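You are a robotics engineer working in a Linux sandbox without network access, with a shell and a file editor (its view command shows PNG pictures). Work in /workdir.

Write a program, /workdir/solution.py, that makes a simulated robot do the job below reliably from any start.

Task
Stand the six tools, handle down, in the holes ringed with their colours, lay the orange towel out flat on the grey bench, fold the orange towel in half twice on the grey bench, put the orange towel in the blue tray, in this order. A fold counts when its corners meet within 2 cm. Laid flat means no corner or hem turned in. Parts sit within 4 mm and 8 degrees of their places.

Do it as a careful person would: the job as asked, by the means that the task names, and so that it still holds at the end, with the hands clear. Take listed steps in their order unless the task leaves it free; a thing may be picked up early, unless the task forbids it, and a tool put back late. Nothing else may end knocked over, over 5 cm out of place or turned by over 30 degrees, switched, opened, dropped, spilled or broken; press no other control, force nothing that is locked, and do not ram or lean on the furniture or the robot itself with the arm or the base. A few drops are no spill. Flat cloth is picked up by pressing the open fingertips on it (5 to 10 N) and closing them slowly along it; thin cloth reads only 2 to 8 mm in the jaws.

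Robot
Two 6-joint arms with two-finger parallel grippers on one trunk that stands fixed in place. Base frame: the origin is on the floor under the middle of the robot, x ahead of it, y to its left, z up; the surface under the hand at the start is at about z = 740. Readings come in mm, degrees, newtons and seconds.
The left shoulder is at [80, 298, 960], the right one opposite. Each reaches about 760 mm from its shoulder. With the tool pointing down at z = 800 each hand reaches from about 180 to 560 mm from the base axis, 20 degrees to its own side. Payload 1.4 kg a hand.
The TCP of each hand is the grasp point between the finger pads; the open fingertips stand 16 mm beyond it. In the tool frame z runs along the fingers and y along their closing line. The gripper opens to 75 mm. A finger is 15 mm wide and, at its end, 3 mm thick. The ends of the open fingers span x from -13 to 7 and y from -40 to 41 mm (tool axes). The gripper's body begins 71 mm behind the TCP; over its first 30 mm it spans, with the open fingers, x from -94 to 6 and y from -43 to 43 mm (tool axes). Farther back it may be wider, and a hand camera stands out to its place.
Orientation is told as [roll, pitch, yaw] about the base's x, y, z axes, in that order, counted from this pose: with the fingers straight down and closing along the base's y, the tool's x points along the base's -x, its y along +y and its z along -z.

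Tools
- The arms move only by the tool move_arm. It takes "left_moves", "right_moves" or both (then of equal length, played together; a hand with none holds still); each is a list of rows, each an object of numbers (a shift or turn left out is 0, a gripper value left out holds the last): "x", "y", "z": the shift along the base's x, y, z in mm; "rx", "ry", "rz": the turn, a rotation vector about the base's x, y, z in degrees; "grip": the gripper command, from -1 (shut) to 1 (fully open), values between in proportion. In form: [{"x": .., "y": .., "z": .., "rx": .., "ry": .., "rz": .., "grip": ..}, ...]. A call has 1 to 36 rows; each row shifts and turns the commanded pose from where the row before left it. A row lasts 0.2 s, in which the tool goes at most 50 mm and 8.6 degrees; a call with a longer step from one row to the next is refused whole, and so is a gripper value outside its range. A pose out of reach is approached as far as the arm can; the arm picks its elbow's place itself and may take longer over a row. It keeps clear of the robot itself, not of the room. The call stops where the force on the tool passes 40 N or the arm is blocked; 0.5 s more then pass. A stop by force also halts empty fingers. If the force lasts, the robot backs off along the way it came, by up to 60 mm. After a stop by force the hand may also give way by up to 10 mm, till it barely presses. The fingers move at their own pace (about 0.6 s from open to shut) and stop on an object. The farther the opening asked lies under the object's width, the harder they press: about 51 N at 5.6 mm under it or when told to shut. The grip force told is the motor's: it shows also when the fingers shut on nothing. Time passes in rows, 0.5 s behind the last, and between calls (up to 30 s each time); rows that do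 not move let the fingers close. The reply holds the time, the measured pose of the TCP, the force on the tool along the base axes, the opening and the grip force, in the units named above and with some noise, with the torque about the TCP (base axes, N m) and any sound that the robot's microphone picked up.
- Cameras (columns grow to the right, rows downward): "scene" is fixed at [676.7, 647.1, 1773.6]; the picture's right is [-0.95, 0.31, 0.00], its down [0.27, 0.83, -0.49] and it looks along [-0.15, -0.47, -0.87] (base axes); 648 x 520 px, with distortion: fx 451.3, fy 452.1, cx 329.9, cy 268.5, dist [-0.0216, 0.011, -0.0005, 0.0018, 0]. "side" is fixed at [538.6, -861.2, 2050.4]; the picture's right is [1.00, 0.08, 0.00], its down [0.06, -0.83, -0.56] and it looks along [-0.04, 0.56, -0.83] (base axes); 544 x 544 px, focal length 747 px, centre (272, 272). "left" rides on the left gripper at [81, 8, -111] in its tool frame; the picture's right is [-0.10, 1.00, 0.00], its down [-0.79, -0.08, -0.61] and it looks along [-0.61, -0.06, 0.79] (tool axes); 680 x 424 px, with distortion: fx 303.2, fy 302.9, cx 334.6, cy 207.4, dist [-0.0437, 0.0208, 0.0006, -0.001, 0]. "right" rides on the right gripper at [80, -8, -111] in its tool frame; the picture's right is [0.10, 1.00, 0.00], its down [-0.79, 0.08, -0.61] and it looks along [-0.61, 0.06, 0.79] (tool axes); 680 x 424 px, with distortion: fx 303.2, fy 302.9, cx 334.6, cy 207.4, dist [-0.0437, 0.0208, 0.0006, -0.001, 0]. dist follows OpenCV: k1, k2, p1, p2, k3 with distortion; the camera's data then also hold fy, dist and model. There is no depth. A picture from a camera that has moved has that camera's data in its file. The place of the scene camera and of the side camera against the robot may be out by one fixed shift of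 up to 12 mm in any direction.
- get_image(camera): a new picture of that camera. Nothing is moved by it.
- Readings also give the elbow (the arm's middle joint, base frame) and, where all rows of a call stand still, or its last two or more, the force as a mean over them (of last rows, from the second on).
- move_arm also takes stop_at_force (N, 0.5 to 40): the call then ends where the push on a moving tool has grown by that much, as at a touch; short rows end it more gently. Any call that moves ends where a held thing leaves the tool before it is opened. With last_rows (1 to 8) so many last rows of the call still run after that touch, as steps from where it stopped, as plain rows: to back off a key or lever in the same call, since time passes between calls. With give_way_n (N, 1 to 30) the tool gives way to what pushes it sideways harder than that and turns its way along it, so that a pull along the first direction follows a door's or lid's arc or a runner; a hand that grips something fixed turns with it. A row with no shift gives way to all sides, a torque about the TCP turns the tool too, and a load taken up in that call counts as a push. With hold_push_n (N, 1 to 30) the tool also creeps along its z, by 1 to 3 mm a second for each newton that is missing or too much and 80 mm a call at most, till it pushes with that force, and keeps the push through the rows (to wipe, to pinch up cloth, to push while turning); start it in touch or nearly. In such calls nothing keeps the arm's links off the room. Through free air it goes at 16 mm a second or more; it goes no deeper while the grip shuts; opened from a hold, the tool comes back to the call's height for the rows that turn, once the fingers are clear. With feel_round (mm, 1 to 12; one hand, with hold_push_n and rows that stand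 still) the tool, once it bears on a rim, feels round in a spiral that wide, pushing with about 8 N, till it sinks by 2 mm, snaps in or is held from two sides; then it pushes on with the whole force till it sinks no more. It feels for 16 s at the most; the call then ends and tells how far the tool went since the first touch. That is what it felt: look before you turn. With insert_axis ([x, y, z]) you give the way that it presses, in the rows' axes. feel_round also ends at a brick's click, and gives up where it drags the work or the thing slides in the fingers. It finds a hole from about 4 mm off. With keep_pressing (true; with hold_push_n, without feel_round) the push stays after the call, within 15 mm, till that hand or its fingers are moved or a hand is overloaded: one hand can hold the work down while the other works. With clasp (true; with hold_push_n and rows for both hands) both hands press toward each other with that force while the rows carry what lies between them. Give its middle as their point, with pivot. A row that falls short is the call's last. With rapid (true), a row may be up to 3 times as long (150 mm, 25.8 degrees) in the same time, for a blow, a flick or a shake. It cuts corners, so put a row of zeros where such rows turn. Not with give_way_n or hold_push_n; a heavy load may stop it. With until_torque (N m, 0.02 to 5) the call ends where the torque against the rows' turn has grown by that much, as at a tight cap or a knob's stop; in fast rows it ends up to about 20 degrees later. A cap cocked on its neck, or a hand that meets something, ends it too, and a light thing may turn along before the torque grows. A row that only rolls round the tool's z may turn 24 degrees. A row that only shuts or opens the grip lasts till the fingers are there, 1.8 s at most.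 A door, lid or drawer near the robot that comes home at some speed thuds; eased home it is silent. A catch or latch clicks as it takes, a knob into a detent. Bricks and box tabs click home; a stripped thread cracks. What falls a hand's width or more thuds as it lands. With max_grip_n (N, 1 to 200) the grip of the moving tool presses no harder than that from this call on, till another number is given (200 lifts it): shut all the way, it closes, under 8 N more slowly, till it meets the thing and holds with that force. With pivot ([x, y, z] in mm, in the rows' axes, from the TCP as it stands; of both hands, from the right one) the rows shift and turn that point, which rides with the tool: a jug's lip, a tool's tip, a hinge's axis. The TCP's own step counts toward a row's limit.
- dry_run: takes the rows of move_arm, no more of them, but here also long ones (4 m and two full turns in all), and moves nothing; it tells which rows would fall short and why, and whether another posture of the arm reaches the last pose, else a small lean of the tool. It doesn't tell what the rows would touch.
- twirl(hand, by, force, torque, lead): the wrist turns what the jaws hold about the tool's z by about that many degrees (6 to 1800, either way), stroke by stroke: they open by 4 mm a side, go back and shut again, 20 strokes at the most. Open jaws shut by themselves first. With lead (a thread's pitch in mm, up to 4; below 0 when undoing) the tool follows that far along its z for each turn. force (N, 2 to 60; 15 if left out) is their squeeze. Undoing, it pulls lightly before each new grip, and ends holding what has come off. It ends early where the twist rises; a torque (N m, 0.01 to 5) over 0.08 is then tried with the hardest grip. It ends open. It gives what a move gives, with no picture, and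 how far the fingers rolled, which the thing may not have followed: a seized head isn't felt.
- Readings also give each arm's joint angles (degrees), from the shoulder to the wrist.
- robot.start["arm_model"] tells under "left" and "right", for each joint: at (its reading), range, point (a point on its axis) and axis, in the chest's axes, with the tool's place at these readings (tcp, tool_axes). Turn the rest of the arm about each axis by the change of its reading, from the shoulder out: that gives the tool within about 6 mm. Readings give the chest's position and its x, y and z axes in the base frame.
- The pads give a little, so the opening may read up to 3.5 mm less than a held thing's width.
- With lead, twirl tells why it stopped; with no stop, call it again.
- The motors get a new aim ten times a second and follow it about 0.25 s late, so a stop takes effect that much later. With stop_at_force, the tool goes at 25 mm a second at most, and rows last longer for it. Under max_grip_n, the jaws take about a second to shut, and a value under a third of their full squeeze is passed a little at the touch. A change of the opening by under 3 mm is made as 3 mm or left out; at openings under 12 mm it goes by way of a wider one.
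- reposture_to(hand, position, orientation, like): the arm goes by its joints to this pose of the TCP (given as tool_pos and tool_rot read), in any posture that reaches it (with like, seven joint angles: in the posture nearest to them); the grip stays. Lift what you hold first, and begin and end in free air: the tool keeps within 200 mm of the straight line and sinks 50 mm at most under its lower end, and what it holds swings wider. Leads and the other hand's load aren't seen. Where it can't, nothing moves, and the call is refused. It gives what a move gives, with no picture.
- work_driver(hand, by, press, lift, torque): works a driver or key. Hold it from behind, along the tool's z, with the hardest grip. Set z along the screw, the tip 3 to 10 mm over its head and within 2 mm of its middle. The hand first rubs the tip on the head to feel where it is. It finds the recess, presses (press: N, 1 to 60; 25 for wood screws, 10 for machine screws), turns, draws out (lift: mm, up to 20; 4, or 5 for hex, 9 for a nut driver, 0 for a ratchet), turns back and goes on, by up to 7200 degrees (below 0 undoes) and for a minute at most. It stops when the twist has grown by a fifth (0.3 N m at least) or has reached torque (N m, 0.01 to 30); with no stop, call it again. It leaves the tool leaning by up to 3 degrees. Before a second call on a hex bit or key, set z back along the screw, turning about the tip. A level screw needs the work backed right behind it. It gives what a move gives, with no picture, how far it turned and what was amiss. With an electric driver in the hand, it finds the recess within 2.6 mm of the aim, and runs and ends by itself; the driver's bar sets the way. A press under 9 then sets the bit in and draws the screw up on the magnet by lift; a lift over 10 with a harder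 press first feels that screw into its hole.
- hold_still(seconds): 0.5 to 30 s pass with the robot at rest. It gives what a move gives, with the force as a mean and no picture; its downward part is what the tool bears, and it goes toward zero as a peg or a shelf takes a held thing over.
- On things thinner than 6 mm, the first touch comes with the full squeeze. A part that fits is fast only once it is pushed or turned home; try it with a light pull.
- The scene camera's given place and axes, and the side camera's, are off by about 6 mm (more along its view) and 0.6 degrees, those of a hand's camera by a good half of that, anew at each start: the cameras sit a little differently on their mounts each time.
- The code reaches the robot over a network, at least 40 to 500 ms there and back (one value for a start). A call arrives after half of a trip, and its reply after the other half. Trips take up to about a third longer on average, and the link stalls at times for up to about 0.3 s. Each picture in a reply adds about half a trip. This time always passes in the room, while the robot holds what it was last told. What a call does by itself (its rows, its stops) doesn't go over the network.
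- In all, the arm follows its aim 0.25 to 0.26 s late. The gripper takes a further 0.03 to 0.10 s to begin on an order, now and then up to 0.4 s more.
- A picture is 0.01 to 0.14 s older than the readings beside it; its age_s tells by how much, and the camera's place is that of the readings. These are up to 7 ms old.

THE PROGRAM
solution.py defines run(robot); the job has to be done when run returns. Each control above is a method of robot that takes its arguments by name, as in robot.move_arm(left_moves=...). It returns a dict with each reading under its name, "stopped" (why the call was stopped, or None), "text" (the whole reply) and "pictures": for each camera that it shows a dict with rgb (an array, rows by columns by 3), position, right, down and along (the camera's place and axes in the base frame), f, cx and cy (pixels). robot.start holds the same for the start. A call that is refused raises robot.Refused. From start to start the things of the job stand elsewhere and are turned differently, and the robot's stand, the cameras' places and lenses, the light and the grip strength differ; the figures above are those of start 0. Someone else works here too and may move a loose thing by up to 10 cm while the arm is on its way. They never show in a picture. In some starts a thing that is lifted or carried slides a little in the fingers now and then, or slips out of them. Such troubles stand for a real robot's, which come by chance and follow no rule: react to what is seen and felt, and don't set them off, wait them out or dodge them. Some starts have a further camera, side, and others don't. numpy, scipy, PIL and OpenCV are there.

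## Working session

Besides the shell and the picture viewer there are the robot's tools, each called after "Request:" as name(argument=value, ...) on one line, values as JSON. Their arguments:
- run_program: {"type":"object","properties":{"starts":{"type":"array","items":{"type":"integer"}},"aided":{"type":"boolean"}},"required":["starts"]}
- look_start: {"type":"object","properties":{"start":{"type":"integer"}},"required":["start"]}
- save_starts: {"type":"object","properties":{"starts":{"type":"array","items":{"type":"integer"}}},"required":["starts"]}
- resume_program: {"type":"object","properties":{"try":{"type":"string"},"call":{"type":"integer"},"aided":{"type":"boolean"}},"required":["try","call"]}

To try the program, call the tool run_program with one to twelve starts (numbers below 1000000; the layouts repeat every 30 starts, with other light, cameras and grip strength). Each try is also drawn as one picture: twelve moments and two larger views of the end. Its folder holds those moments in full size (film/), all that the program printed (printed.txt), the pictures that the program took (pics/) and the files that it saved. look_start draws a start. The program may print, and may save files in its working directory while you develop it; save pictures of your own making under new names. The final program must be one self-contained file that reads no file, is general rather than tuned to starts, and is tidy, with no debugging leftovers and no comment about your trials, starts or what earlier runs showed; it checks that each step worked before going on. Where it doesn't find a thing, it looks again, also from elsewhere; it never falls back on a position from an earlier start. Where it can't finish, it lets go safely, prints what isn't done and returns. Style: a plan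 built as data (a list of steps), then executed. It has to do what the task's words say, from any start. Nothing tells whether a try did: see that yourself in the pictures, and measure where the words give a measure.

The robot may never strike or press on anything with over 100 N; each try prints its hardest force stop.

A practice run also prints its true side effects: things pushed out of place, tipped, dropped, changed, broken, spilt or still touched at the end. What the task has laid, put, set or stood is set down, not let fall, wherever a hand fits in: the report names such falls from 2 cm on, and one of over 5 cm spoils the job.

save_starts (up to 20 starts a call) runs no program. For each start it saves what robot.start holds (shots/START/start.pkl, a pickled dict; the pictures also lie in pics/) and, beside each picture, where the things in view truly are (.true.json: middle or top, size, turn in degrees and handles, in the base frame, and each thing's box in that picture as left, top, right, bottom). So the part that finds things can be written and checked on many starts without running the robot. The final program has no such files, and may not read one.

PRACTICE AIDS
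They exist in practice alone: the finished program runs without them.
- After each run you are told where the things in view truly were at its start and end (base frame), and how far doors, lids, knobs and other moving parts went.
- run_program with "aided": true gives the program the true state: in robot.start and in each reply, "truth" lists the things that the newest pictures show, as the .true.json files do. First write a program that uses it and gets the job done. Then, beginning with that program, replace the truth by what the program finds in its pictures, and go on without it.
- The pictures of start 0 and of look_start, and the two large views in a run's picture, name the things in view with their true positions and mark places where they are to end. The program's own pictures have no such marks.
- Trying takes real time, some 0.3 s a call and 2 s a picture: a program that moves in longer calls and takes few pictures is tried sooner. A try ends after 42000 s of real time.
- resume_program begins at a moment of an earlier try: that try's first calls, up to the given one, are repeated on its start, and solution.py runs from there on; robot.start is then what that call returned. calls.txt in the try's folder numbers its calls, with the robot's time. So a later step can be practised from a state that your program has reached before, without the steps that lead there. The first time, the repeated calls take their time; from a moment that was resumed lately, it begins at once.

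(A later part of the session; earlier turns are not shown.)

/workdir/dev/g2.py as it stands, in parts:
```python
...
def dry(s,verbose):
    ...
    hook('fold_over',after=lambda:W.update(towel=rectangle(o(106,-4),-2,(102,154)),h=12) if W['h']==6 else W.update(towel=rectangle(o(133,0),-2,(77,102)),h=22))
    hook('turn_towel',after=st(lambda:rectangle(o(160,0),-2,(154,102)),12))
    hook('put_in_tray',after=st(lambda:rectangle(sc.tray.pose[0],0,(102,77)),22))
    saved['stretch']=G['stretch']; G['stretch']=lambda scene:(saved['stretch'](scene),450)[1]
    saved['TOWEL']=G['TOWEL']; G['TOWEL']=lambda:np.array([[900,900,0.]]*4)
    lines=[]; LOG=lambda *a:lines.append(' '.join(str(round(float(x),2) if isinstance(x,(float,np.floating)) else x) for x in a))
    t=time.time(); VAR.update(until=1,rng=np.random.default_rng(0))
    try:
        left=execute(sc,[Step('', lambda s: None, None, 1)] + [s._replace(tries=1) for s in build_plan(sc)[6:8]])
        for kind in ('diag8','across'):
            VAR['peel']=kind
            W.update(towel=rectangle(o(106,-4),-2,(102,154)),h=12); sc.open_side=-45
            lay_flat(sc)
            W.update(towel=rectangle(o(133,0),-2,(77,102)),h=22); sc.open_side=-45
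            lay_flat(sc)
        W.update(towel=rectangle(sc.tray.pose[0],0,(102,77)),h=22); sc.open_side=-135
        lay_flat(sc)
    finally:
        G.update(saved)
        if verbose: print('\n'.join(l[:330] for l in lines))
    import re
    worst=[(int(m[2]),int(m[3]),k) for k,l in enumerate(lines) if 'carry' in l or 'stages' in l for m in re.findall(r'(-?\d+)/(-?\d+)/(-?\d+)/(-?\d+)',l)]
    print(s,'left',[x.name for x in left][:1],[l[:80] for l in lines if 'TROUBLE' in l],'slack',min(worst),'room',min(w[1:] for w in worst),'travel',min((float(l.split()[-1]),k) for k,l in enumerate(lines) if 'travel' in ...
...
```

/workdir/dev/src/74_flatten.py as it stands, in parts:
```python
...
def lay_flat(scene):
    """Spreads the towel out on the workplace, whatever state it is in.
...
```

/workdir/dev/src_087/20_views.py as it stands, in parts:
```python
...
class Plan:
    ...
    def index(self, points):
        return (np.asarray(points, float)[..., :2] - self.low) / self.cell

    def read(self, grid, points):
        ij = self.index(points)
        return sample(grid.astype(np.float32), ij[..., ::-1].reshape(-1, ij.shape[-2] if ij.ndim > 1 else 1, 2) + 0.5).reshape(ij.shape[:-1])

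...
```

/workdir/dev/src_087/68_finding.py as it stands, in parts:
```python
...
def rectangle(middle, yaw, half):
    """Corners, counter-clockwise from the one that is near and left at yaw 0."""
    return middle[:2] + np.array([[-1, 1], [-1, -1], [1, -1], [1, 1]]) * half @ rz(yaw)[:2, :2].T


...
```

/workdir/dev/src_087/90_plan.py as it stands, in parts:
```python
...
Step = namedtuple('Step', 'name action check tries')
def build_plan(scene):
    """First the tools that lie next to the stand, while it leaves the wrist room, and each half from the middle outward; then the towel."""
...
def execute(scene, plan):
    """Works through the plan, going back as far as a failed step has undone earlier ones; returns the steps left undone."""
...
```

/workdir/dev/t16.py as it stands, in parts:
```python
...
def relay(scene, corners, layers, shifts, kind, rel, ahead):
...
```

```bash
cd /workdir/dev; python3 - <<'EOF'
s=open('g2.py').read()
i=s.index("        left=execute(sc,"); j=s.index("    finally:")
s=s[:i]+'''        left=execute(sc,[Step('', lambda s: None, None, 1)] + [s._replace(tries=1) for s in build_plan(sc)[6:8]])
        exec(open('/workdir/dev/t16.py').read().split('def run')[0], G)
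        W.update(towel=rectangle(o(106,-4),-2,(102,154)),h=12); T=W['towel']
        for kind in ('low','mid','skim'):
            relay(sc,{a:(T[3 if a is rig.left else 2],45*a.side) for a in rig.arms.values()},2,{a:np.array([2,-5.,0]) for a in rig.arms.values()},kind,'iron',0)
        relay(sc,{rig.right:(T[2],-45)},2,{rig.right:np.array([2,-5.,0])},kind,'up',0)
        W.update(towel=rectangle(o(133,0),-2,(77,102)),h=22); T=W['towel']
        relay(sc,{rig.right:(T[2],-45)},4,{rig.right:np.array([28,0.,0])},'mid','iron',0)
        sc.open_side=-45
        lay_flat(sc)
'''+s[j:]
open('g3.py','w').write(s)
EOF
tail -5 g3.py; time python3 g3.py 1 0 2>&1 | grep -v 'travel\|low\|shut' | cut -c1-250 | tail -70
```

```text
        if verbose: print('\n'.join(l[:330] for l in lines))
    import re
    worst=[(int(m[2]),int(m[3]),k) for k,l in enumerate(lines) if 'carry' in l or 'stages' in l for m in re.findall(r'(-?\d+)/(-?\d+)/(-?\d+)/(-?\d+)',l)]
    print(s,'left',[x.name for x in left][:1],[l[:80] for l in lines if 'TROUBLE' in l],'slack',min(worst),'room',min(w[1:] for w in worst),'travel',min((float(l.split()[-1]),k) for k,l in enumerate(lines) if 'travel' in l),round(time.time()-t))
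for s in sys.argv[2:]: dry(int(s),int(sys.argv[1]))
   peer right [ 476. -144.  765.] [-0. -0. -1.] 135 0.0 135.0 20.48 81.19
  PEEL 4 right [ 475.3 -149.6  740. ] 135 45.0 | [] None
  PEELED 0 right 20.5 20.66 4 | [] None
   carry {'r': '44/0/27/102'}
   carry {'r': '13/0/10/141 -18/7/11/157 -50/15/14/171 -50/24/6/182 -50/40/11/191'}
   carry {'r': '-50/48/11/192'}
  hang 75.0 4 | [] None
   carry {'r': '-50/55/26/193 -50/64/29/189 -50/64/7/176 -50/64/13/179 -50/56/26/186 -50/40/20/184 -50/24/10/179 -50/15/7/178'}
  thrown 0.0 9 [175.9 -43.4 290. ] | [] None
   carry {'r': '-50/10/14/188 -50/5/17/192 -50/0/20/137'}
  trail [ 297.  -218.2  930. ] [558.   4. 740.] -139.11 0.8 342.75 | [] None
  tip left [558.   4. 740.] -139.11 0.8 seen [578.  -6. 740.] -150.73 0.16 | [] None
   carry {'l': '-60/33/34/76'}
   carry {'l': '-29/17/21/134 0/16/22/139 0/24/19/150 0/40/33/163', 'r': '-24/0/15/164 0/8/14/169 0/15/8/165 0/32/21/176'}
   carry {'l': '0/32/7/155', 'r': '0/32/22/176'}
  stretch 380 380.01 4 [ 0.2  0.3 -1. ] 4 [-0.6 -0.2  0. ] | [] None
   carry {'l': '0/32/18/144', 'r': '0/32/22/176'}
  stretch 470 470.01 4 [ 0.2  0.3 -1. ] 4 [-0.6 -0.2  0. ] | [] None
   carry {'l': '0/40/10/112', 'r': '0/39/24/169'}
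  hang 4 4 | [] None
   carry {'l': '0/32/19/118 0/24/19/124 0/15/17/134 0/7/15/117 0/0/14/108 0/0/26/108', 'r': '0/31/27/174 0/24/22/176 0/15/21/177 0/0/6/157 0/0/18/125 0/0/29/90'}
  thrown 0.0 7 [125. 196. 120.] [ 125. -246.  120.] | [] None
   carry {'l': '0/0/36/78 0/0/44/47', 'r': '0/0/37/67 0/0/44/45'}
  flaps 0 [272.  -48.2] [([510, -86], 0.06), ([472, 56], 0.17), ([504, -82], 0.8)] | [] None
   carry {'l': '0/0/44/40 0/0/41/44'}
   carry {'l': '0/0/20/129'}
  tip left [510. -86. 740.] 168.43 0.06 seen [512. -84. 740.] 171.25 0.08 | [] None
   carry {'l': '-98/38/30/74'}
   carry {'l': '-85/24/31/32 -69/15/10/49 -70/40/34/72 -69/56/29/86', 'r': '35/0/23/39 70/7/10/49 70/24/12/70 70/48/33/82'}
   carry {'l': '-70/59/31/89 -70/64/32/93', 'r': '70/47/22/84 70/56/35/88'}
  hang 4 4 | [] None
   carry {'l': '-69/64/31/94 -69/56/35/94 -70/48/21/99 -70/48/21/99 -70/40/22/81 -70/32/25/69 -69/24/23/59 -70/15/8/49', 'r': '70/55/34/89 70/40/8/89 70/40/10/93 70/40/10/94 70/32/13/77 70/24/18/67 70/15/19/58 70/7/9/49'}
  thrown 0.0 9 [222. 100. 213.] [ 222. -150.  213.] | [] None
   carry {'l': '-70/23/6/58 -70/40/33/67 -70/31/27/60 -70/24/8/54', 'r': '70/19/26/57 70/24/16/66 70/15/7/60 70/15/23/47'}
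  AWAY 2 [272.  -48.2] | [] None
   carry {'l': '-70/31/19/53', 'r': '70/23/29/54'}
   tray rs [ 509.8 -378.9] -0.24 [232. 304. 256. 328.] 1.0
workplace [272.  -48.2] 128.83 -139.6 moved [  -0.3 -111.3   -3.4] None
  slab [[308, 79], [318, -211], [641, -198], [631, 89]] [324. 290. 324. 288.] 1.0 lack [1.1 1.  0.6 1.7] creased 0.0 | [] None
UNFLAT 
  slab [[308, 79], [318, -211], [641, -198], [631, 89]] [324. 290. 324. 288.] 1.0 lack [1.1 1.  0.6 1.7] creased 0.0 | [] None
  hem [308.  78. 740.] [ 320. -212.  740.] 290.25 [46.5 43.7] 0.04 0.04 0.0 95492.0
  hem [308.  78. 740.] [ 322. -206.  740.] 284.34 [46.1 47.9] 0.04 0.8 0.0 95492.0
  hem [314.  76. 740.] [ 320. -212.  740.] 288.06 [44.  42.5] 0.8 0.04 0.0 95492.0
  hem [314.  76. 740.] [ 322. -206.  740.] 282.11 [43.6 46.7] 0.8 0.8 0.0 95492.0
  tip left [308.  78. 740.] -41.11 0.04 seen [308.  78. 740.] -43.08 0.06 | [] None
   carry {'l': '46/0/35/74'}
  tip right [ 320. -212.  740.] 48.68 0.04 seen [ 318. -210.  740.] 46.46 0.06 | [] None
   carry {'r': '-43/0/50/46'}
   carry {'l': '58/0/26/53 70/8/18/60 70/15/10/78 70/32/15/107', 'r': '-56/0/30/53 -70/0/9/60 -70/15/13/78 -70/32/16/107'}
   carry {'l': '70/40/20/120', 'r': '-70/39/19/120'}
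  hang 4 4 | [] None
   carry {'l': '70/40/8/112 70/56/22/119 70/64/19/119 70/64/24/119 70/55/28/114 70/40/28/100 70/24/24/82 70/7/9/62 70/7/22/60', 'r': '-70/40/14/112 -70/56/32/119 -70/64/30/119 -70/64/34/119 -70/48/17/114 -70/32/19/100 -70/15/9/82 -70/7/15/62 -70/0/12
  thrown 0.0 10 [195. 121. 170.] [ 195. -129.  170.] | [] None
   carry {'l': '57/4/33/66 45/0/42/59 45/0/37/37', 'r': '-57/0/31/66 -45/0/48/52 -45/0/40/38'}
  TOWARD 3 [272.  -48.2] | [] None
   carry {'l': '45/0/38/84', 'r': '-45/0/42/75'}
   tray rs [ 509.8 -378.9] -0.24 [232. 304. 256. 328.] 1.0
workplace [272.  -48.2] 128.83 -139.6 moved [  -0.3 -111.3   -3.4] None
  slab [[286, 100], [265, -196], [643, -221], [664, 72]] [380. 297. 379. 295.] 1.0 lack [1.9 0.9 0.3 0.8] creased 0.0 | [] None
UNFLAT 
  slab [[286, 100], [265, -196], [643, -221], [664, 72]] [380. 297. 379. 295.] 1.0 lack [1.9 0.9 0.3 0.8] creased 0.0 | [] None
  SMOOTH far [602.2  42.1] [623.7  72.3] [ 606.4 -184.1] [ 648.5 -161.6] | [] None
   stages {'l': '-60/32/34/33 -60/32/31/33', 'r': '46/32/55/33 46/32/32/33'}
  pressed 1.5 l [ -7.2   3.  -11.7] [ 0.2  0.3 -1. ] r [ -7.7  -1.3 -10.6] [-0.6 -0.2  0. ] | [] None
  slid l miss [ 7.6 -2.7  9.7] [ 0.2  0.3 -1. ] r miss [7.8 1.5 9.6] [-0.6 -0.2  0. ] | [] None
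  slid l miss [ 7.6 -2.7  9.7] [ 0.2  0.3 -1. ] r miss [-1.  -0.2  9.8] [-0.6 -0.2  0. ] | [] None
   tray rs [ 509.8 -378.9] -0.24 [232. 304. 256. 328.] 1.0
workplace [272.  -48.2] 128.83 -139.6 moved [  -0.3 -111.3   -3.4] None
  slab [[266, 96], [276, -200], [683, -185], [673, 109]] [408. 296. 408. 295.] 1.0 lack [0.2 0.1 1.6 0.5] creased 0.0 | [] None
real	1m5.893s
user	0m57.841s
sys	0m3.043s
```

Request:
run_program(starts=[270,271,272,273,275,276,277,278,279,281,282,283], aided=true)

```text
start 270: the program ran to its end; ended at 847 s after 405 calls; force stops 0; side effects: towel tray was pushed out of place; picture: runs/088_start270/film.png
truly, at the start (base frame, mm): tool stand middle [621.0, 271.0, 772.0], turned -84.0 degrees; red mop brush middle [337.0, 241.0, 770.0], turned 6.0 degrees; blue ball stylus middle [379.0, 248.0, 770.0], turned 6.0 degrees; yellow sponge stick middle [422.0, 252.0, 770.0], turned 6.0 degrees; green rubber shaper middle [465.0, 260.0, 770.0], turned 6.0 degrees; purple liner brush middle [508.0, 261.0, 770.0], turned 6.0 degrees; black hole punch middle [550.0, 266.0, 770.0], turned 6.0 degrees; orange towel middle [507.0, 21.0, 763.0], its own corners [[436.0, 70.0, 743.0], [503.0, -39.0, 745.0], [629.0, -75.0, 748.0], [480.0, 72.0, 772.0]], 28% lying open; grey bench top [530.0, 15.0, 740.0], turned -90.0 degrees; blue tray top [510.0, -268.0, 744.0], turned -87.0 degrees; tool board middle [486.0, 256.0, 754.0], turned -84.0 degrees; blue tray middle [510.0, -268.0, 755.0], turned -87.0 degrees
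truly, at the end (base frame, mm): tool stand middle [621.0, 271.0, 772.0], turned -84.0 degrees; red mop brush middle [338.0, 241.0, 770.0], turned 4.0 degrees; blue ball stylus middle [379.0, 248.0, 770.0], turned 6.0 degrees; yellow sponge stick middle [422.0, 252.0, 770.0], turned 6.0 degrees; green rubber shaper middle [465.0, 260.0, 770.0], turned 6.0 degrees; purple liner brush middle [508.0, 261.0, 770.0], turned 6.0 degrees; black hole punch middle [550.0, 266.0, 770.0], turned 6.0 degrees; orange towel middle [520.0, -373.0, 756.0], its own corners [[419.0, -436.0, 752.0], [423.0, -446.0, 769.0], [421.0, -431.0, 766.0], [423.0, -432.0, 747.0]], 27% lying open; grey bench top [530.0, 15.0, 740.0], turned -90.0 degrees; blue tray top [512.0, -376.0, 744.0], turned -89.0 degrees; blue tray middle [512.0, -376.0, 755.0], turned -89.0 degrees; tool board middle [486.0, 256.0, 754.0], turned -84.0 degrees

start 271: the program ran to its end; ended at 804 s after 389 calls; force stops 0; side effects: towel tray was pushed out of place; picture: runs/088_start271/film.png
truly, at the start (base frame, mm): tool stand middle [625.0, 211.0, 772.0], turned -99.0 degrees; red mop brush middle [343.0, 256.0, 770.0], turned -9.0 degrees; blue ball stylus middle [386.0, 251.0, 770.0], turned -9.0 degrees; yellow sponge stick middle [428.0, 244.0, 770.0], turned -9.0 degrees; green rubber shaper middle [471.0, 241.0, 770.0], turned -9.0 degrees; purple liner brush middle [513.0, 231.0, 770.0], turned -9.0 degrees; black hole punch middle [556.0, 224.0, 770.0], turned -9.0 degrees; orange towel middle [509.0, -27.0, 762.0], its own corners [[435.0, 19.0, 743.0], [503.0, -89.0, 745.0], [628.0, -125.0, 747.0], [494.0, 34.0, 764.0]], 30% lying open; grey bench top [530.0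, -35.0, 740.0], turned -90.0 degrees; blue tray top [501.0, -352.0, 744.0], turned -89.0 degrees; tool board middle [491.0, 231.0, 754.0], turned -99.0 degrees
truly, at the end (base frame, mm): tool stand middle [625.0, 211.0, 772.0], turned -99.0 degrees; red mop brush middle [343.0, 256.0, 770.0], turned -9.0 degrees; blue ball stylus middle [386.0, 251.0, 770.0], turned -9.0 degrees; yellow sponge stick middle [428.0, 244.0, 770.0], turned -9.0 degrees; green rubber shaper middle [471.0, 241.0, 770.0], turned -9.0 degrees; purple liner brush middle [513.0, 231.0, 770.0], turned -9.0 degrees; black hole punch middle [556.0, 224.0, 770.0], turned -9.0 degrees; orange towel middle [516.0, -405.0, 756.0], its own corners [[420.0, -470.0, 752.0], [422.0, -481.0, 772.0], [412.0, -461.0, 772.0], [419.0, -469.0, 747.0]], 27% lying open; grey bench top [530.0, -35.0, 740.0], turned -90.0 degrees; blue tray top [502.0, -406.0, 744.0], turned -90.0 degrees; blue tray middle [502.0, -406.0, 755.0], turned -90.0 degrees; tool board middle [491.0, 231.0, 754.0], turned -99.0 degrees

start 272: the program ran to its end; ended at 832 s after 379 calls; force stops 0; side effects: none; picture: runs/088_start272/film.png
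truly, at the start (base frame, mm): tool stand middle [532.0, 247.0, 772.0], turned -93.0 degrees; red mop brush middle [247.0, 266.0, 770.0], turned -3.0 degrees; blue ball stylus middle [290.0, 266.0, 770.0], turned -3.0 degrees; yellow sponge stick middle [333.0, 262.0, 770.0], turned -3.0 degrees; green rubber shaper middle [376.0, 263.0, 770.0], turned -3.0 degrees; purple liner brush middle [419.0, 257.0, 770.0], turned -3.0 degrees; black hole punch middle [462.0, 254.0, 770.0], turned -3.0 degrees; orange towel middle [509.0, -77.0, 762.0], its own corners [[435.0, -31.0, 743.0], [503.0, -139.0, 745.0], [628.0, -175.0, 747.0], [494.0, -16.0, 764.0]], 30% lying open; grey bench top [530.0, -85.0, 740.0], turned -90.0 degrees; blue tray top [507.0, -406.0, 744.0], turned -92.0 degrees; tool board middle [396.0, 255.0, 754.0], turned -93.0 degrees
truly, at the end (base frame, mm): tool stand middle [532.0, 247.0, 772.0], turned -93.0 degrees; red mop brush middle [247.0, 266.0, 770.0], turned -3.0 degrees; blue ball stylus middle [290.0, 266.0, 770.0], turned -3.0 degrees; yellow sponge stick middle [333.0, 262.0, 770.0], turned -3.0 degrees; green rubber shaper middle [376.0, 263.0, 770.0], turned -3.0 degrees; purple liner brush middle [419.0, 257.0, 770.0], turned -3.0 degrees; black hole punch middle [462.0, 254.0, 770.0], turned -3.0 degrees; orange towel middle [526.0, -422.0, 758.0], its own corners [[419.0, -466.0, 752.0], [419.0, -476.0, 762.0], [434.0, -480.0, 772.0], [417.0, -463.0, 747.0]], 26% lying open; grey bench top [530.0, -85.0, 740.0], turned -90.0 degrees; blue tray top [507.0, -406.0, 744.0], turned -92.0 degrees; tool board middle [396.0, 255.0, 754.0], turned -93.0 degrees; blue tray middle [507.0, -406.0, 755.0], turned -92.0 degrees

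start 273: the program ran to its end; ended at 868 s after 396 calls; force stops 0; side effects: none; picture: runs/088_start273/film.png
truly, at the start (base frame, mm): tool stand middle [526.0, 233.0, 772.0], turned -98.0 degrees; red mop brush middle [244.0, 274.0, 770.0], turned -8.0 degrees; blue ball stylus middle [287.0, 270.0, 770.0], turned -8.0 degrees; yellow sponge stick middle [329.0, 263.0, 770.0], turned -8.0 degrees; green rubber shaper middle [372.0, 261.0, 770.0], turned -8.0 degrees; purple liner brush middle [414.0, 251.0, 770.0], turned -8.0 degrees; black hole punch middle [457.0, 245.0, 770.0], turned -8.0 degrees; orange towel middle [459.0, -77.0, 762.0], its own corners [[385.0, -31.0, 743.0], [453.0, -139.0, 745.0], [578.0, -175.0, 747.0], [444.0, -16.0, 764.0]], 30% lying open; grey bench top [480.0, -85.0, 740.0], turned -90.0 degrees; blue tray top [564.0, -375.0, 744.0], turned -92.0 degrees; tool board middle [392.0, 251.0, 754.0], turned -98.0 degrees
truly, at the end (base frame, mm): tool stand middle [526.0, 233.0, 772.0], turned -98.0 degrees; red mop brush middle [244.0, 274.0, 770.0], turned -8.0 degrees; blue ball stylus middle [287.0, 270.0, 770.0], turned -8.0 degrees; yellow sponge stick middle [332.0, 262.0, 771.0], turned -5.0 degrees; green rubber shaper middle [372.0, 261.0, 770.0], turned -8.0 degrees; purple liner brush middle [414.0, 251.0, 770.0], turned -8.0 degrees; black hole punch middle [457.0, 245.0, 770.0], turned -8.0 degrees; orange towel middle [582.0, -368.0, 758.0], its own corners [[490.0, -437.0, 750.0], [485.0, -442.0, 762.0], [481.0, -422.0, 762.0], [500.0, -438.0, 747.0]], 26% lying open; grey bench top [480.0, -85.0, 740.0], turned -90.0 degrees; blue tray top [564.0, -375.0, 744.0], turned -92.0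 degrees; tool board middle [392.0, 251.0, 754.0], turned -98.0 degrees; blue tray middle [564.0, -375.0, 755.0], turned -92.0 degrees

start 275: the program ran to its end; ended at 1160 s after 568 calls; force stops 0; side effects: towel tray was pushed out of place; picture: runs/088_start275/film.png
truly, at the start (base frame, mm): tool stand middle [501.0, 239.0, 772.0], turned -93.0 degrees; red mop brush middle [216.0, 254.0, 770.0], turned -3.0 degrees; blue ball stylus middle [259.0, 254.0, 770.0], turned -3.0 degrees; yellow sponge stick middle [302.0, 251.0, 770.0], turned -3.0 degrees; green rubber shaper middle [345.0, 253.0, 770.0], turned -3.0 degrees; purple liner brush middle [388.0, 247.0, 770.0], turned -3.0 degrees; black hole punch middle [431.0, 245.0, 770.0], turned -3.0 degrees; orange towel middle [457.0, 22.0, 763.0], its own corners [[386.0, 70.0, 743.0], [453.0, -39.0, 745.0], [579.0, -75.0, 747.0], [462.0, 134.0, 806.0]], 28% lying open; grey bench top [480.0, 15.0, 740.0], turned -90.0 degrees; blue tray top [373.0, -318.0, 744.0], turned -95.0 degrees; tool board middle [365.0, 245.0, 754.0], turned -93.0 degrees; blue tray middle [373.0, -318.0, 755.0], turned -95.0 degrees
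truly, at the end (base frame, mm): tool stand middle [501.0, 239.0, 772.0], turned -93.0 degrees; red mop brush middle [216.0, 254.0, 770.0], turned -3.0 degrees; blue ball stylus middle [259.0, 254.0, 770.0], turned -3.0 degrees; yellow sponge stick middle [314.0, 268.0, 770.0], turned -21.0 degrees; green rubber shaper middle [369.0, 227.0, 770.0], turned -172.0 degrees; purple liner brush middle [388.0, 247.0, 770.0], turned -2.0 degrees; black hole punch middle [431.0, 245.0, 770.0], turned -3.0 degrees; orange towel middle [435.0, -367.0, 761.0], its own corners [[357.0, -439.0, 747.0], [327.0, -407.0, 772.0], [341.0, -435.0, 754.0], [349.0, -439.0, 754.0]], 25% lying open; grey bench top [480.0, 15.0, 740.0], turned -90.0 degrees; blue tray top [399.0, -378.0, 744.0], turned -90.0 degrees; blue tray middle [399.0, -378.0, 755.0], turned -90.0 degrees; tool board middle [365.0, 246.0, 754.0], turned -93.0 degrees
Taking the towel up again: the right hand cannot get at the towel.
Taking the towel up again: the towel is not in the left hand.

start 276: the program ran to its end; ended at 781 s after 367 calls; force stops 0; side effects: none; picture: runs/088_start276/film.png
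truly, at the start (base frame, mm): tool stand middle [601.0, 297.0, 772.0], turned -96.0 degrees; red mop brush middle [318.0, 330.0, 770.0], turned -6.0 degrees; blue ball stylus middle [361.0, 327.0, 770.0], turned -6.0 degrees; yellow sponge stick middle [403.0, 322.0, 770.0], turned -6.0 degrees; green rubber shaper middle [447.0, 320.0, 770.0], turned -6.0 degrees; purple liner brush middle [489.0, 312.0, 770.0], turned -6.0 degrees; black hole punch middle [532.0, 307.0, 770.0], turned -6.0 degrees; orange towel middle [459.0, 23.0, 762.0], its own corners [[385.0, 69.0, 743.0], [453.0, -39.0, 745.0], [578.0, -75.0, 747.0], [444.0, 84.0, 764.0]], 30% lying open; grey bench top [480.0, 15.0, 740.0], turned -90.0 degrees; blue tray top [511.0, -317.0, 744.0], turned -91.0 degrees; tool board middle [466.0, 312.0, 754.0], turned -96.0 degrees
truly, at the end (base frame, mm): tool stand middle [601.0, 297.0, 772.0], turned -96.0 degrees; red mop brush middle [318.0, 330.0, 770.0], turned -6.0 degrees; blue ball stylus middle [361.0, 327.0, 770.0], turned -6.0 degrees; yellow sponge stick middle [403.0, 322.0, 770.0], turned -6.0 degrees; green rubber shaper middle [447.0, 320.0, 770.0], turned -6.0 degrees; purple liner brush middle [489.0, 312.0, 770.0], turned -6.0 degrees; black hole punch middle [532.0, 307.0, 770.0], turned -6.0 degrees; orange towel middle [506.0, -307.0, 759.0], its own corners [[436.0, -395.0, 749.0], [424.0, -391.0, 766.0], [417.0, -381.0, 774.0], [432.0, -384.0, 747.0]], 25% lying open; grey bench top [480.0, 15.0, 740.0], turned -90.0 degrees; blue tray top [511.0, -317.0, 744.0], turned -91.0 degrees; tool board middle [466.0, 312.0, 754.0], turned -96.0 degrees; blue tray middle [511.0, -317.0, 755.0], turned -91.0 degrees

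start 277: the program ran to its end; ended at 956 s after 398 calls; force stops 0; side effects: towel tray was pushed out of place; picture: runs/088_start277/film.png
truly, at the start (base frame, mm): tool stand middle [581.0, 291.0, 772.0], turned -82.0 degrees; red mop brush middle [298.0, 252.0, 770.0], turned 8.0 degrees; blue ball stylus middle [340.0, 260.0, 770.0], turned 8.0 degrees; yellow sponge stick middle [383.0, 266.0, 770.0], turned 8.0 degrees; green rubber shaper middle [425.0, 275.0, 770.0], turned 8.0 degrees; purple liner brush middle [468.0, 278.0, 770.0], turned 8.0 degrees; black hole punch middle [511.0, 283.0, 770.0], turned 8.0 degrees; orange towel middle [459.0, -27.0, 762.0], its own corners [[385.0, 19.0, 743.0], [453.0, -89.0, 745.0], [578.0, -125.0, 747.0], [444.0, 34.0, 764.0]], 30% lying open; grey bench top [480.0, -35.0, 740.0], turned -90.0 degrees; blue tray top [352.0, -332.0, 744.0], turned -99.0 degrees; tool board middle [446.0, 272.0, 754.0], turned -82.0 degrees; blue tray middle [352.0, -332.0, 755.0], turned -99.0 degrees
truly, at the end (base frame, mm): tool stand middle [581.0, 291.0, 772.0], turned -82.0 degrees; red mop brush middle [298.0, 252.0, 770.0], turned 8.0 degrees; blue ball stylus middle [340.0, 260.0, 770.0], turned 8.0 degrees; yellow sponge stick middle [383.0, 266.0, 770.0], turned 8.0 degrees; green rubber shaper middle [425.0, 275.0, 770.0], turned 8.0 degrees; purple liner brush middle [468.0, 278.0, 770.0], turned 8.0 degrees; black hole punch middle [511.0, 283.0, 770.0], turned 8.0 degrees; orange towel middle [408.0, -381.0, 756.0], its own corners [[315.0, -461.0, 752.0], [317.0, -456.0, 766.0], [303.0, -433.0, 759.0], [319.0, -458.0, 747.0]], 27% lying open; grey bench top [480.0, -35.0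, 740.0], turned -90.0 degrees; blue tray top [402.0, -374.0, 744.0], turned -90.0 degrees; blue tray middle [402.0, -374.0, 755.0], turned -90.0 degrees; tool board middle [446.0, 272.0, 754.0], turned -82.0 degrees

start 278: the program ran to its end; ended at 823 s after 394 calls; force stops 0; side effects: towel tray was pushed out of place; picture: runs/088_start278/film.png
truly, at the start (base frame, mm): tool stand middle [562.0, 202.0, 772.0], turned -110.0 degrees; red mop brush middle [295.0, 302.0, 770.0], turned -20.0 degrees; blue ball stylus middle [336.0, 289.0, 770.0], turned -20.0 degrees; yellow sponge stick middle [376.0, 273.0, 770.0], turned -20.0 degrees; green rubber shaper middle [418.0, 262.0, 770.0], turned -20.0 degrees; purple liner brush middle [457.0, 244.0, 770.0], turned -20.0 degrees; black hole punch middle [497.0, 228.0, 770.0], turned -20.0 degrees; orange towel middle [508.0, -28.0, 762.0], its own corners [[435.0, 20.0, 743.0], [503.0, -89.0, 745.0], [628.0, -124.0, 747.0], [490.0, 29.0, 764.0]], 29% lying open; grey bench top [530.0, -35.0, 740.0], turned -90.0 degrees; blue tray top [479.0, -308.0, 744.0], turned -94.0 degrees; tool board middle [435.0, 248.0, 754.0], turned -110.0 degrees; blue tray middle [479.0, -308.0, 755.0], turned -94.0 degrees
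truly, at the end (base frame, mm): tool stand middle [562.0, 202.0, 772.0], turned -110.0 degrees; red mop brush middle [295.0, 302.0, 770.0], turned -20.0 degrees; blue ball stylus middle [336.0, 289.0, 770.0], turned -20.0 degrees; yellow sponge stick middle [376.0, 273.0, 770.0], turned -20.0 degrees; green rubber shaper middle [418.0, 262.0, 770.0], turned -20.0 degrees; purple liner brush middle [457.0, 244.0, 770.0], turned -20.0 degrees; black hole punch middle [497.0, 228.0, 770.0], turned -20.0 degrees; orange towel middle [487.0, -407.0, 757.0], its own corners [[393.0, -475.0, 753.0], [391.0, -490.0, 759.0], [397.0, -471.0, 765.0], [393.0, -477.0, 747.0]], 27% lying open; grey bench top [530.0, -35.0, 740.0], turned -90.0 degrees; blue tray top [480.0, -416.0, 744.0], turned -90.0 degrees; tool board middle [435.0, 248.0, 754.0], turned -110.0 degrees; blue tray middle [480.0, -416.0, 755.0], turned -90.0 degrees

start 279: the program ran to its end; ended at 1234 s after 542 calls; force stops 0; side effects: towel tray was pushed out of place; picture: runs/088_start279/film.png
truly, at the start (base frame, mm): tool stand middle [630.0, 307.0, 772.0], turned -70.0 degrees; red mop brush middle [361.0, 211.0, 770.0], turned 20.0 degrees; blue ball stylus middle [401.0, 228.0, 770.0], turned 20.0 degrees; yellow sponge stick middle [442.0, 241.0, 770.0], turned 20.0 degrees; green rubber shaper middle [481.0, 260.0, 770.0], turned 20.0 degrees; purple liner brush middle [522.0, 271.0, 770.0], turned 20.0 degrees; black hole punch middle [563.0, 285.0, 770.0], turned 20.0 degrees; orange towel middle [509.0, -27.0, 762.0], its own corners [[435.0, 19.0, 743.0], [503.0, -89.0, 745.0], [628.0, -125.0, 747.0], [494.0, 34.0, 764.0]], 30% lying open; grey bench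 top [530.0, -35.0, 740.0], turned -90.0 degrees; blue tray top [441.0, -336.0, 744.0], turned -79.0 degrees; blue tray middle [441.0, -336.0, 755.0], turned -79.0 degrees; tool board middle [502.0, 260.0, 754.0], turned -70.0 degrees
truly, at the end (base frame, mm): tool stand middle [630.0, 307.0, 772.0], turned -70.0 degrees; red mop brush middle [363.0, 212.0, 771.0], turned -164.0 degrees; blue ball stylus middle [401.0, 228.0, 770.0], turned 20.0 degrees; yellow sponge stick middle [442.0, 241.0, 770.0], turned 20.0 degrees; green rubber shaper middle [481.0, 260.0, 770.0], turned 20.0 degrees; purple liner brush middle [523.0, 271.0, 770.0], turned 20.0 degrees; black hole punch middle [563.0, 285.0, 770.0], turned 20.0 degrees; orange towel middle [435.0, -83.0, 752.0], its own corners [[494.0, -180.0, 757.0], [491.0, -190.0, 758.0], [484.0, -189.0, 743.0], [488.0, -184.0, 760.0]], 26% lying open; grey bench top [530.0, -35.0, 740.0], turned -90.0 degrees; blue tray top [446.0, -410.0, 744.0], turned -89.0 degrees; blue tray middle [446.0, -410.0, 755.0], turned -89.0 degrees; tool board middle [502.0, 260.0, 754.0], turned -70.0 degrees
Taking the towel up again: the towel is not in the left hand.
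Taking the towel up again: the towel does not hang out.
Could not relay: the towel is not in the right hand.

start 281: the program ran to its end; ended at 1112 s after 510 calls; force stops 0; side effects: towel tray was pushed out of place; picture: runs/088_start281/film.png
truly, at the start (base frame, mm): tool stand middle [588.0, 245.0, 772.0], turned -97.0 degrees; red mop brush middle [306.0, 283.0, 770.0], turned -7.0 degrees; blue ball stylus middle [348.0, 280.0, 770.0], turned -7.0 degrees; yellow sponge stick middle [391.0, 273.0, 770.0], turned -7.0 degrees; green rubber shaper middle [434.0, 271.0, 770.0], turned -7.0 degrees; purple liner brush middle [476.0, 262.0, 770.0], turned -7.0 degrees; black hole punch middle [519.0, 256.0, 770.0], turned -7.0 degrees; orange towel middle [506.0, 22.0, 763.0], its own corners [[436.0, 70.0, 743.0], [503.0, -39.0, 745.0], [629.0, -74.0, 747.0], [479.0, 71.0, 773.0]], 28% lying open; grey bench top [530.0, 15.0, 740.0], turned -90.0 degrees; blue tray top [579.0, -314.0, 744.0], turned -85.0 degrees; tool board middle [454.0, 262.0, 754.0], turned -97.0 degrees
truly, at the end (base frame, mm): tool stand middle [588.0, 245.0, 772.0], turned -97.0 degrees; red mop brush middle [306.0, 283.0, 770.0], turned -7.0 degrees; blue ball stylus middle [348.0, 280.0, 770.0], turned -7.0 degrees; yellow sponge stick middle [391.0, 273.0, 770.0], turned -7.0 degrees; green rubber shaper middle [434.0, 271.0, 770.0], turned -7.0 degrees; purple liner brush middle [476.0, 262.0, 770.0], turned -7.0 degrees; black hole punch middle [519.0, 256.0, 770.0], turned -7.0 degrees; orange towel middle [571.0, -374.0, 758.0], its own corners [[479.0, -439.0, 747.0], [474.0, -432.0, 775.0], [481.0, -451.0, 755.0], [476.0, -443.0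, 752.0]], 26% lying open; grey bench top [530.0, 15.0, 740.0], turned -90.0 degrees; blue tray top [577.0, -374.0, 744.0], turned -91.0 degrees; tool board middle [454.0, 262.0, 754.0], turned -97.0 degrees; blue tray middle [577.0, -374.0, 755.0], turned -91.0 degrees

start 282: the program ran to its end; ended at 791 s after 386 calls; force stops 0; side effects: towel tray was pushed out of place; picture: runs/088_start282/film.png
truly, at the start (base frame, mm): tool stand middle [531.0, 258.0, 772.0], turned -89.0 degrees; red mop brush middle [246.0, 257.0, 770.0], turned 1.0 degrees; blue ball stylus middle [289.0, 259.0, 770.0], turned 1.0 degrees; yellow sponge stick middle [332.0, 259.0, 770.0], turned 1.0 degrees; green rubber shaper middle [375.0, 263.0, 770.0], turned 1.0 degrees; purple liner brush middle [418.0, 260.0, 770.0], turned 1.0 degrees; black hole punch middle [461.0, 260.0, 770.0], turned 1.0 degrees; orange towel middle [457.0, 21.0, 763.0], its own corners [[386.0, 70.0, 743.0], [453.0, -39.0, 745.0], [578.0, -74.0, 747.0], [430.0, 72.0, 772.0]], 28% lying open; grey bench top [480.0, 15.0, 740.0], turned -90.0 degrees; blue tray top [420.0, -250.0, 744.0], turned -85.0 degrees; tool board middle [395.0, 256.0, 754.0], turned -89.0 degrees; blue tray middle [420.0, -250.0, 755.0], turned -85.0 degrees
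truly, at the end (base frame, mm): tool stand middle [531.0, 258.0, 772.0], turned -89.0 degrees; red mop brush middle [246.0, 257.0, 770.0], turned 1.0 degrees; blue ball stylus middle [289.0, 259.0, 770.0], turned 1.0 degrees; yellow sponge stick middle [335.0, 259.0, 771.0], turned 5.0 degrees; green rubber shaper middle [375.0, 263.0, 770.0], turned 1.0 degrees; purple liner brush middle [418.0, 260.0, 770.0], turned 1.0 degrees; black hole punch middle [461.0, 260.0, 770.0], turned 1.0 degrees; orange towel middle [414.0, -365.0, 756.0], its own corners [[316.0, -431.0, 752.0], [311.0, -430.0, 768.0], [309.0, -418.0, 770.0], [315.0, -422.0, 747.0]], 26% lying open; grey bench top [480.0, 15.0, 740.0], turned -90.0 degrees; blue tray top [417.0, -366.0, 744.0], turned -91.0 degrees; tool board middle [395.0, 256.0, 754.0], turned -89.0 degrees; blue tray middle [417.0, -366.0, 755.0], turned -91.0 degrees

start 283: the program ran to its end; ended at 903 s after 413 calls; force stops 0; side effects: towel tray was pushed out of place; picture: runs/088_start283/film.png
truly, at the start (base frame, mm): tool stand middle [560.0, 276.0, 772.0], turned -103.0 degrees; red mop brush middle [283.0, 344.0, 770.0], turned -13.0 degrees; blue ball stylus middle [325.0, 336.0, 770.0], turned -13.0 degrees; yellow sponge stick middle [367.0, 325.0, 770.0], turned -13.0 degrees; green rubber shaper middle [409.0, 318.0, 770.0], turned -13.0 degrees; purple liner brush middle [450.0, 305.0, 770.0], turned -13.0 degrees; black hole punch middle [492.0, 295.0, 770.0], turned -13.0 degrees; orange towel middle [459.0, 23.0, 762.0], its own corners [[385.0, 69.0, 743.0], [453.0, -39.0, 745.0], [578.0, -75.0, 747.0], [444.0, 84.0, 764.0]], 30% lying open; grey bench top [480.0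, 15.0, 740.0], turned -90.0 degrees; blue tray top [449.0, -284.0, 744.0], turned -95.0 degrees; tool board middle [428.0, 307.0, 754.0], turned -103.0 degrees; blue tray middle [449.0, -284.0, 755.0], turned -95.0 degrees
truly, at the end (base frame, mm): tool stand middle [560.0, 276.0, 772.0], turned -103.0 degrees; red mop brush middle [283.0, 344.0, 770.0], turned -13.0 degrees; blue ball stylus middle [325.0, 336.0, 770.0], turned -13.0 degrees; yellow sponge stick middle [367.0, 325.0, 770.0], turned -13.0 degrees; green rubber shaper middle [409.0, 318.0, 770.0], turned -13.0 degrees; purple liner brush middle [450.0, 305.0, 770.0], turned -13.0 degrees; black hole punch middle [492.0, 295.0, 770.0], turned -13.0 degrees; orange towel middle [454.0, -358.0, 759.0], its own corners [[361.0, -417.0, 752.0], [353.0, -423.0, 761.0], [365.0, -438.0, 758.0], [367.0, -414.0, 747.0]], 25% lying open; grey bench top [480.0, 15.0, 740.0], turned -90.0 degrees; blue tray top [444.0, -364.0, 744.0], turned -92.0 degrees; tool board middle [428.0, 307.0, 754.0], turned -103.0 degrees; blue tray middle [444.0, -364.0, 755.0], turned -92.0 degrees
Could not relay: the towel is not in the right hand.
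```

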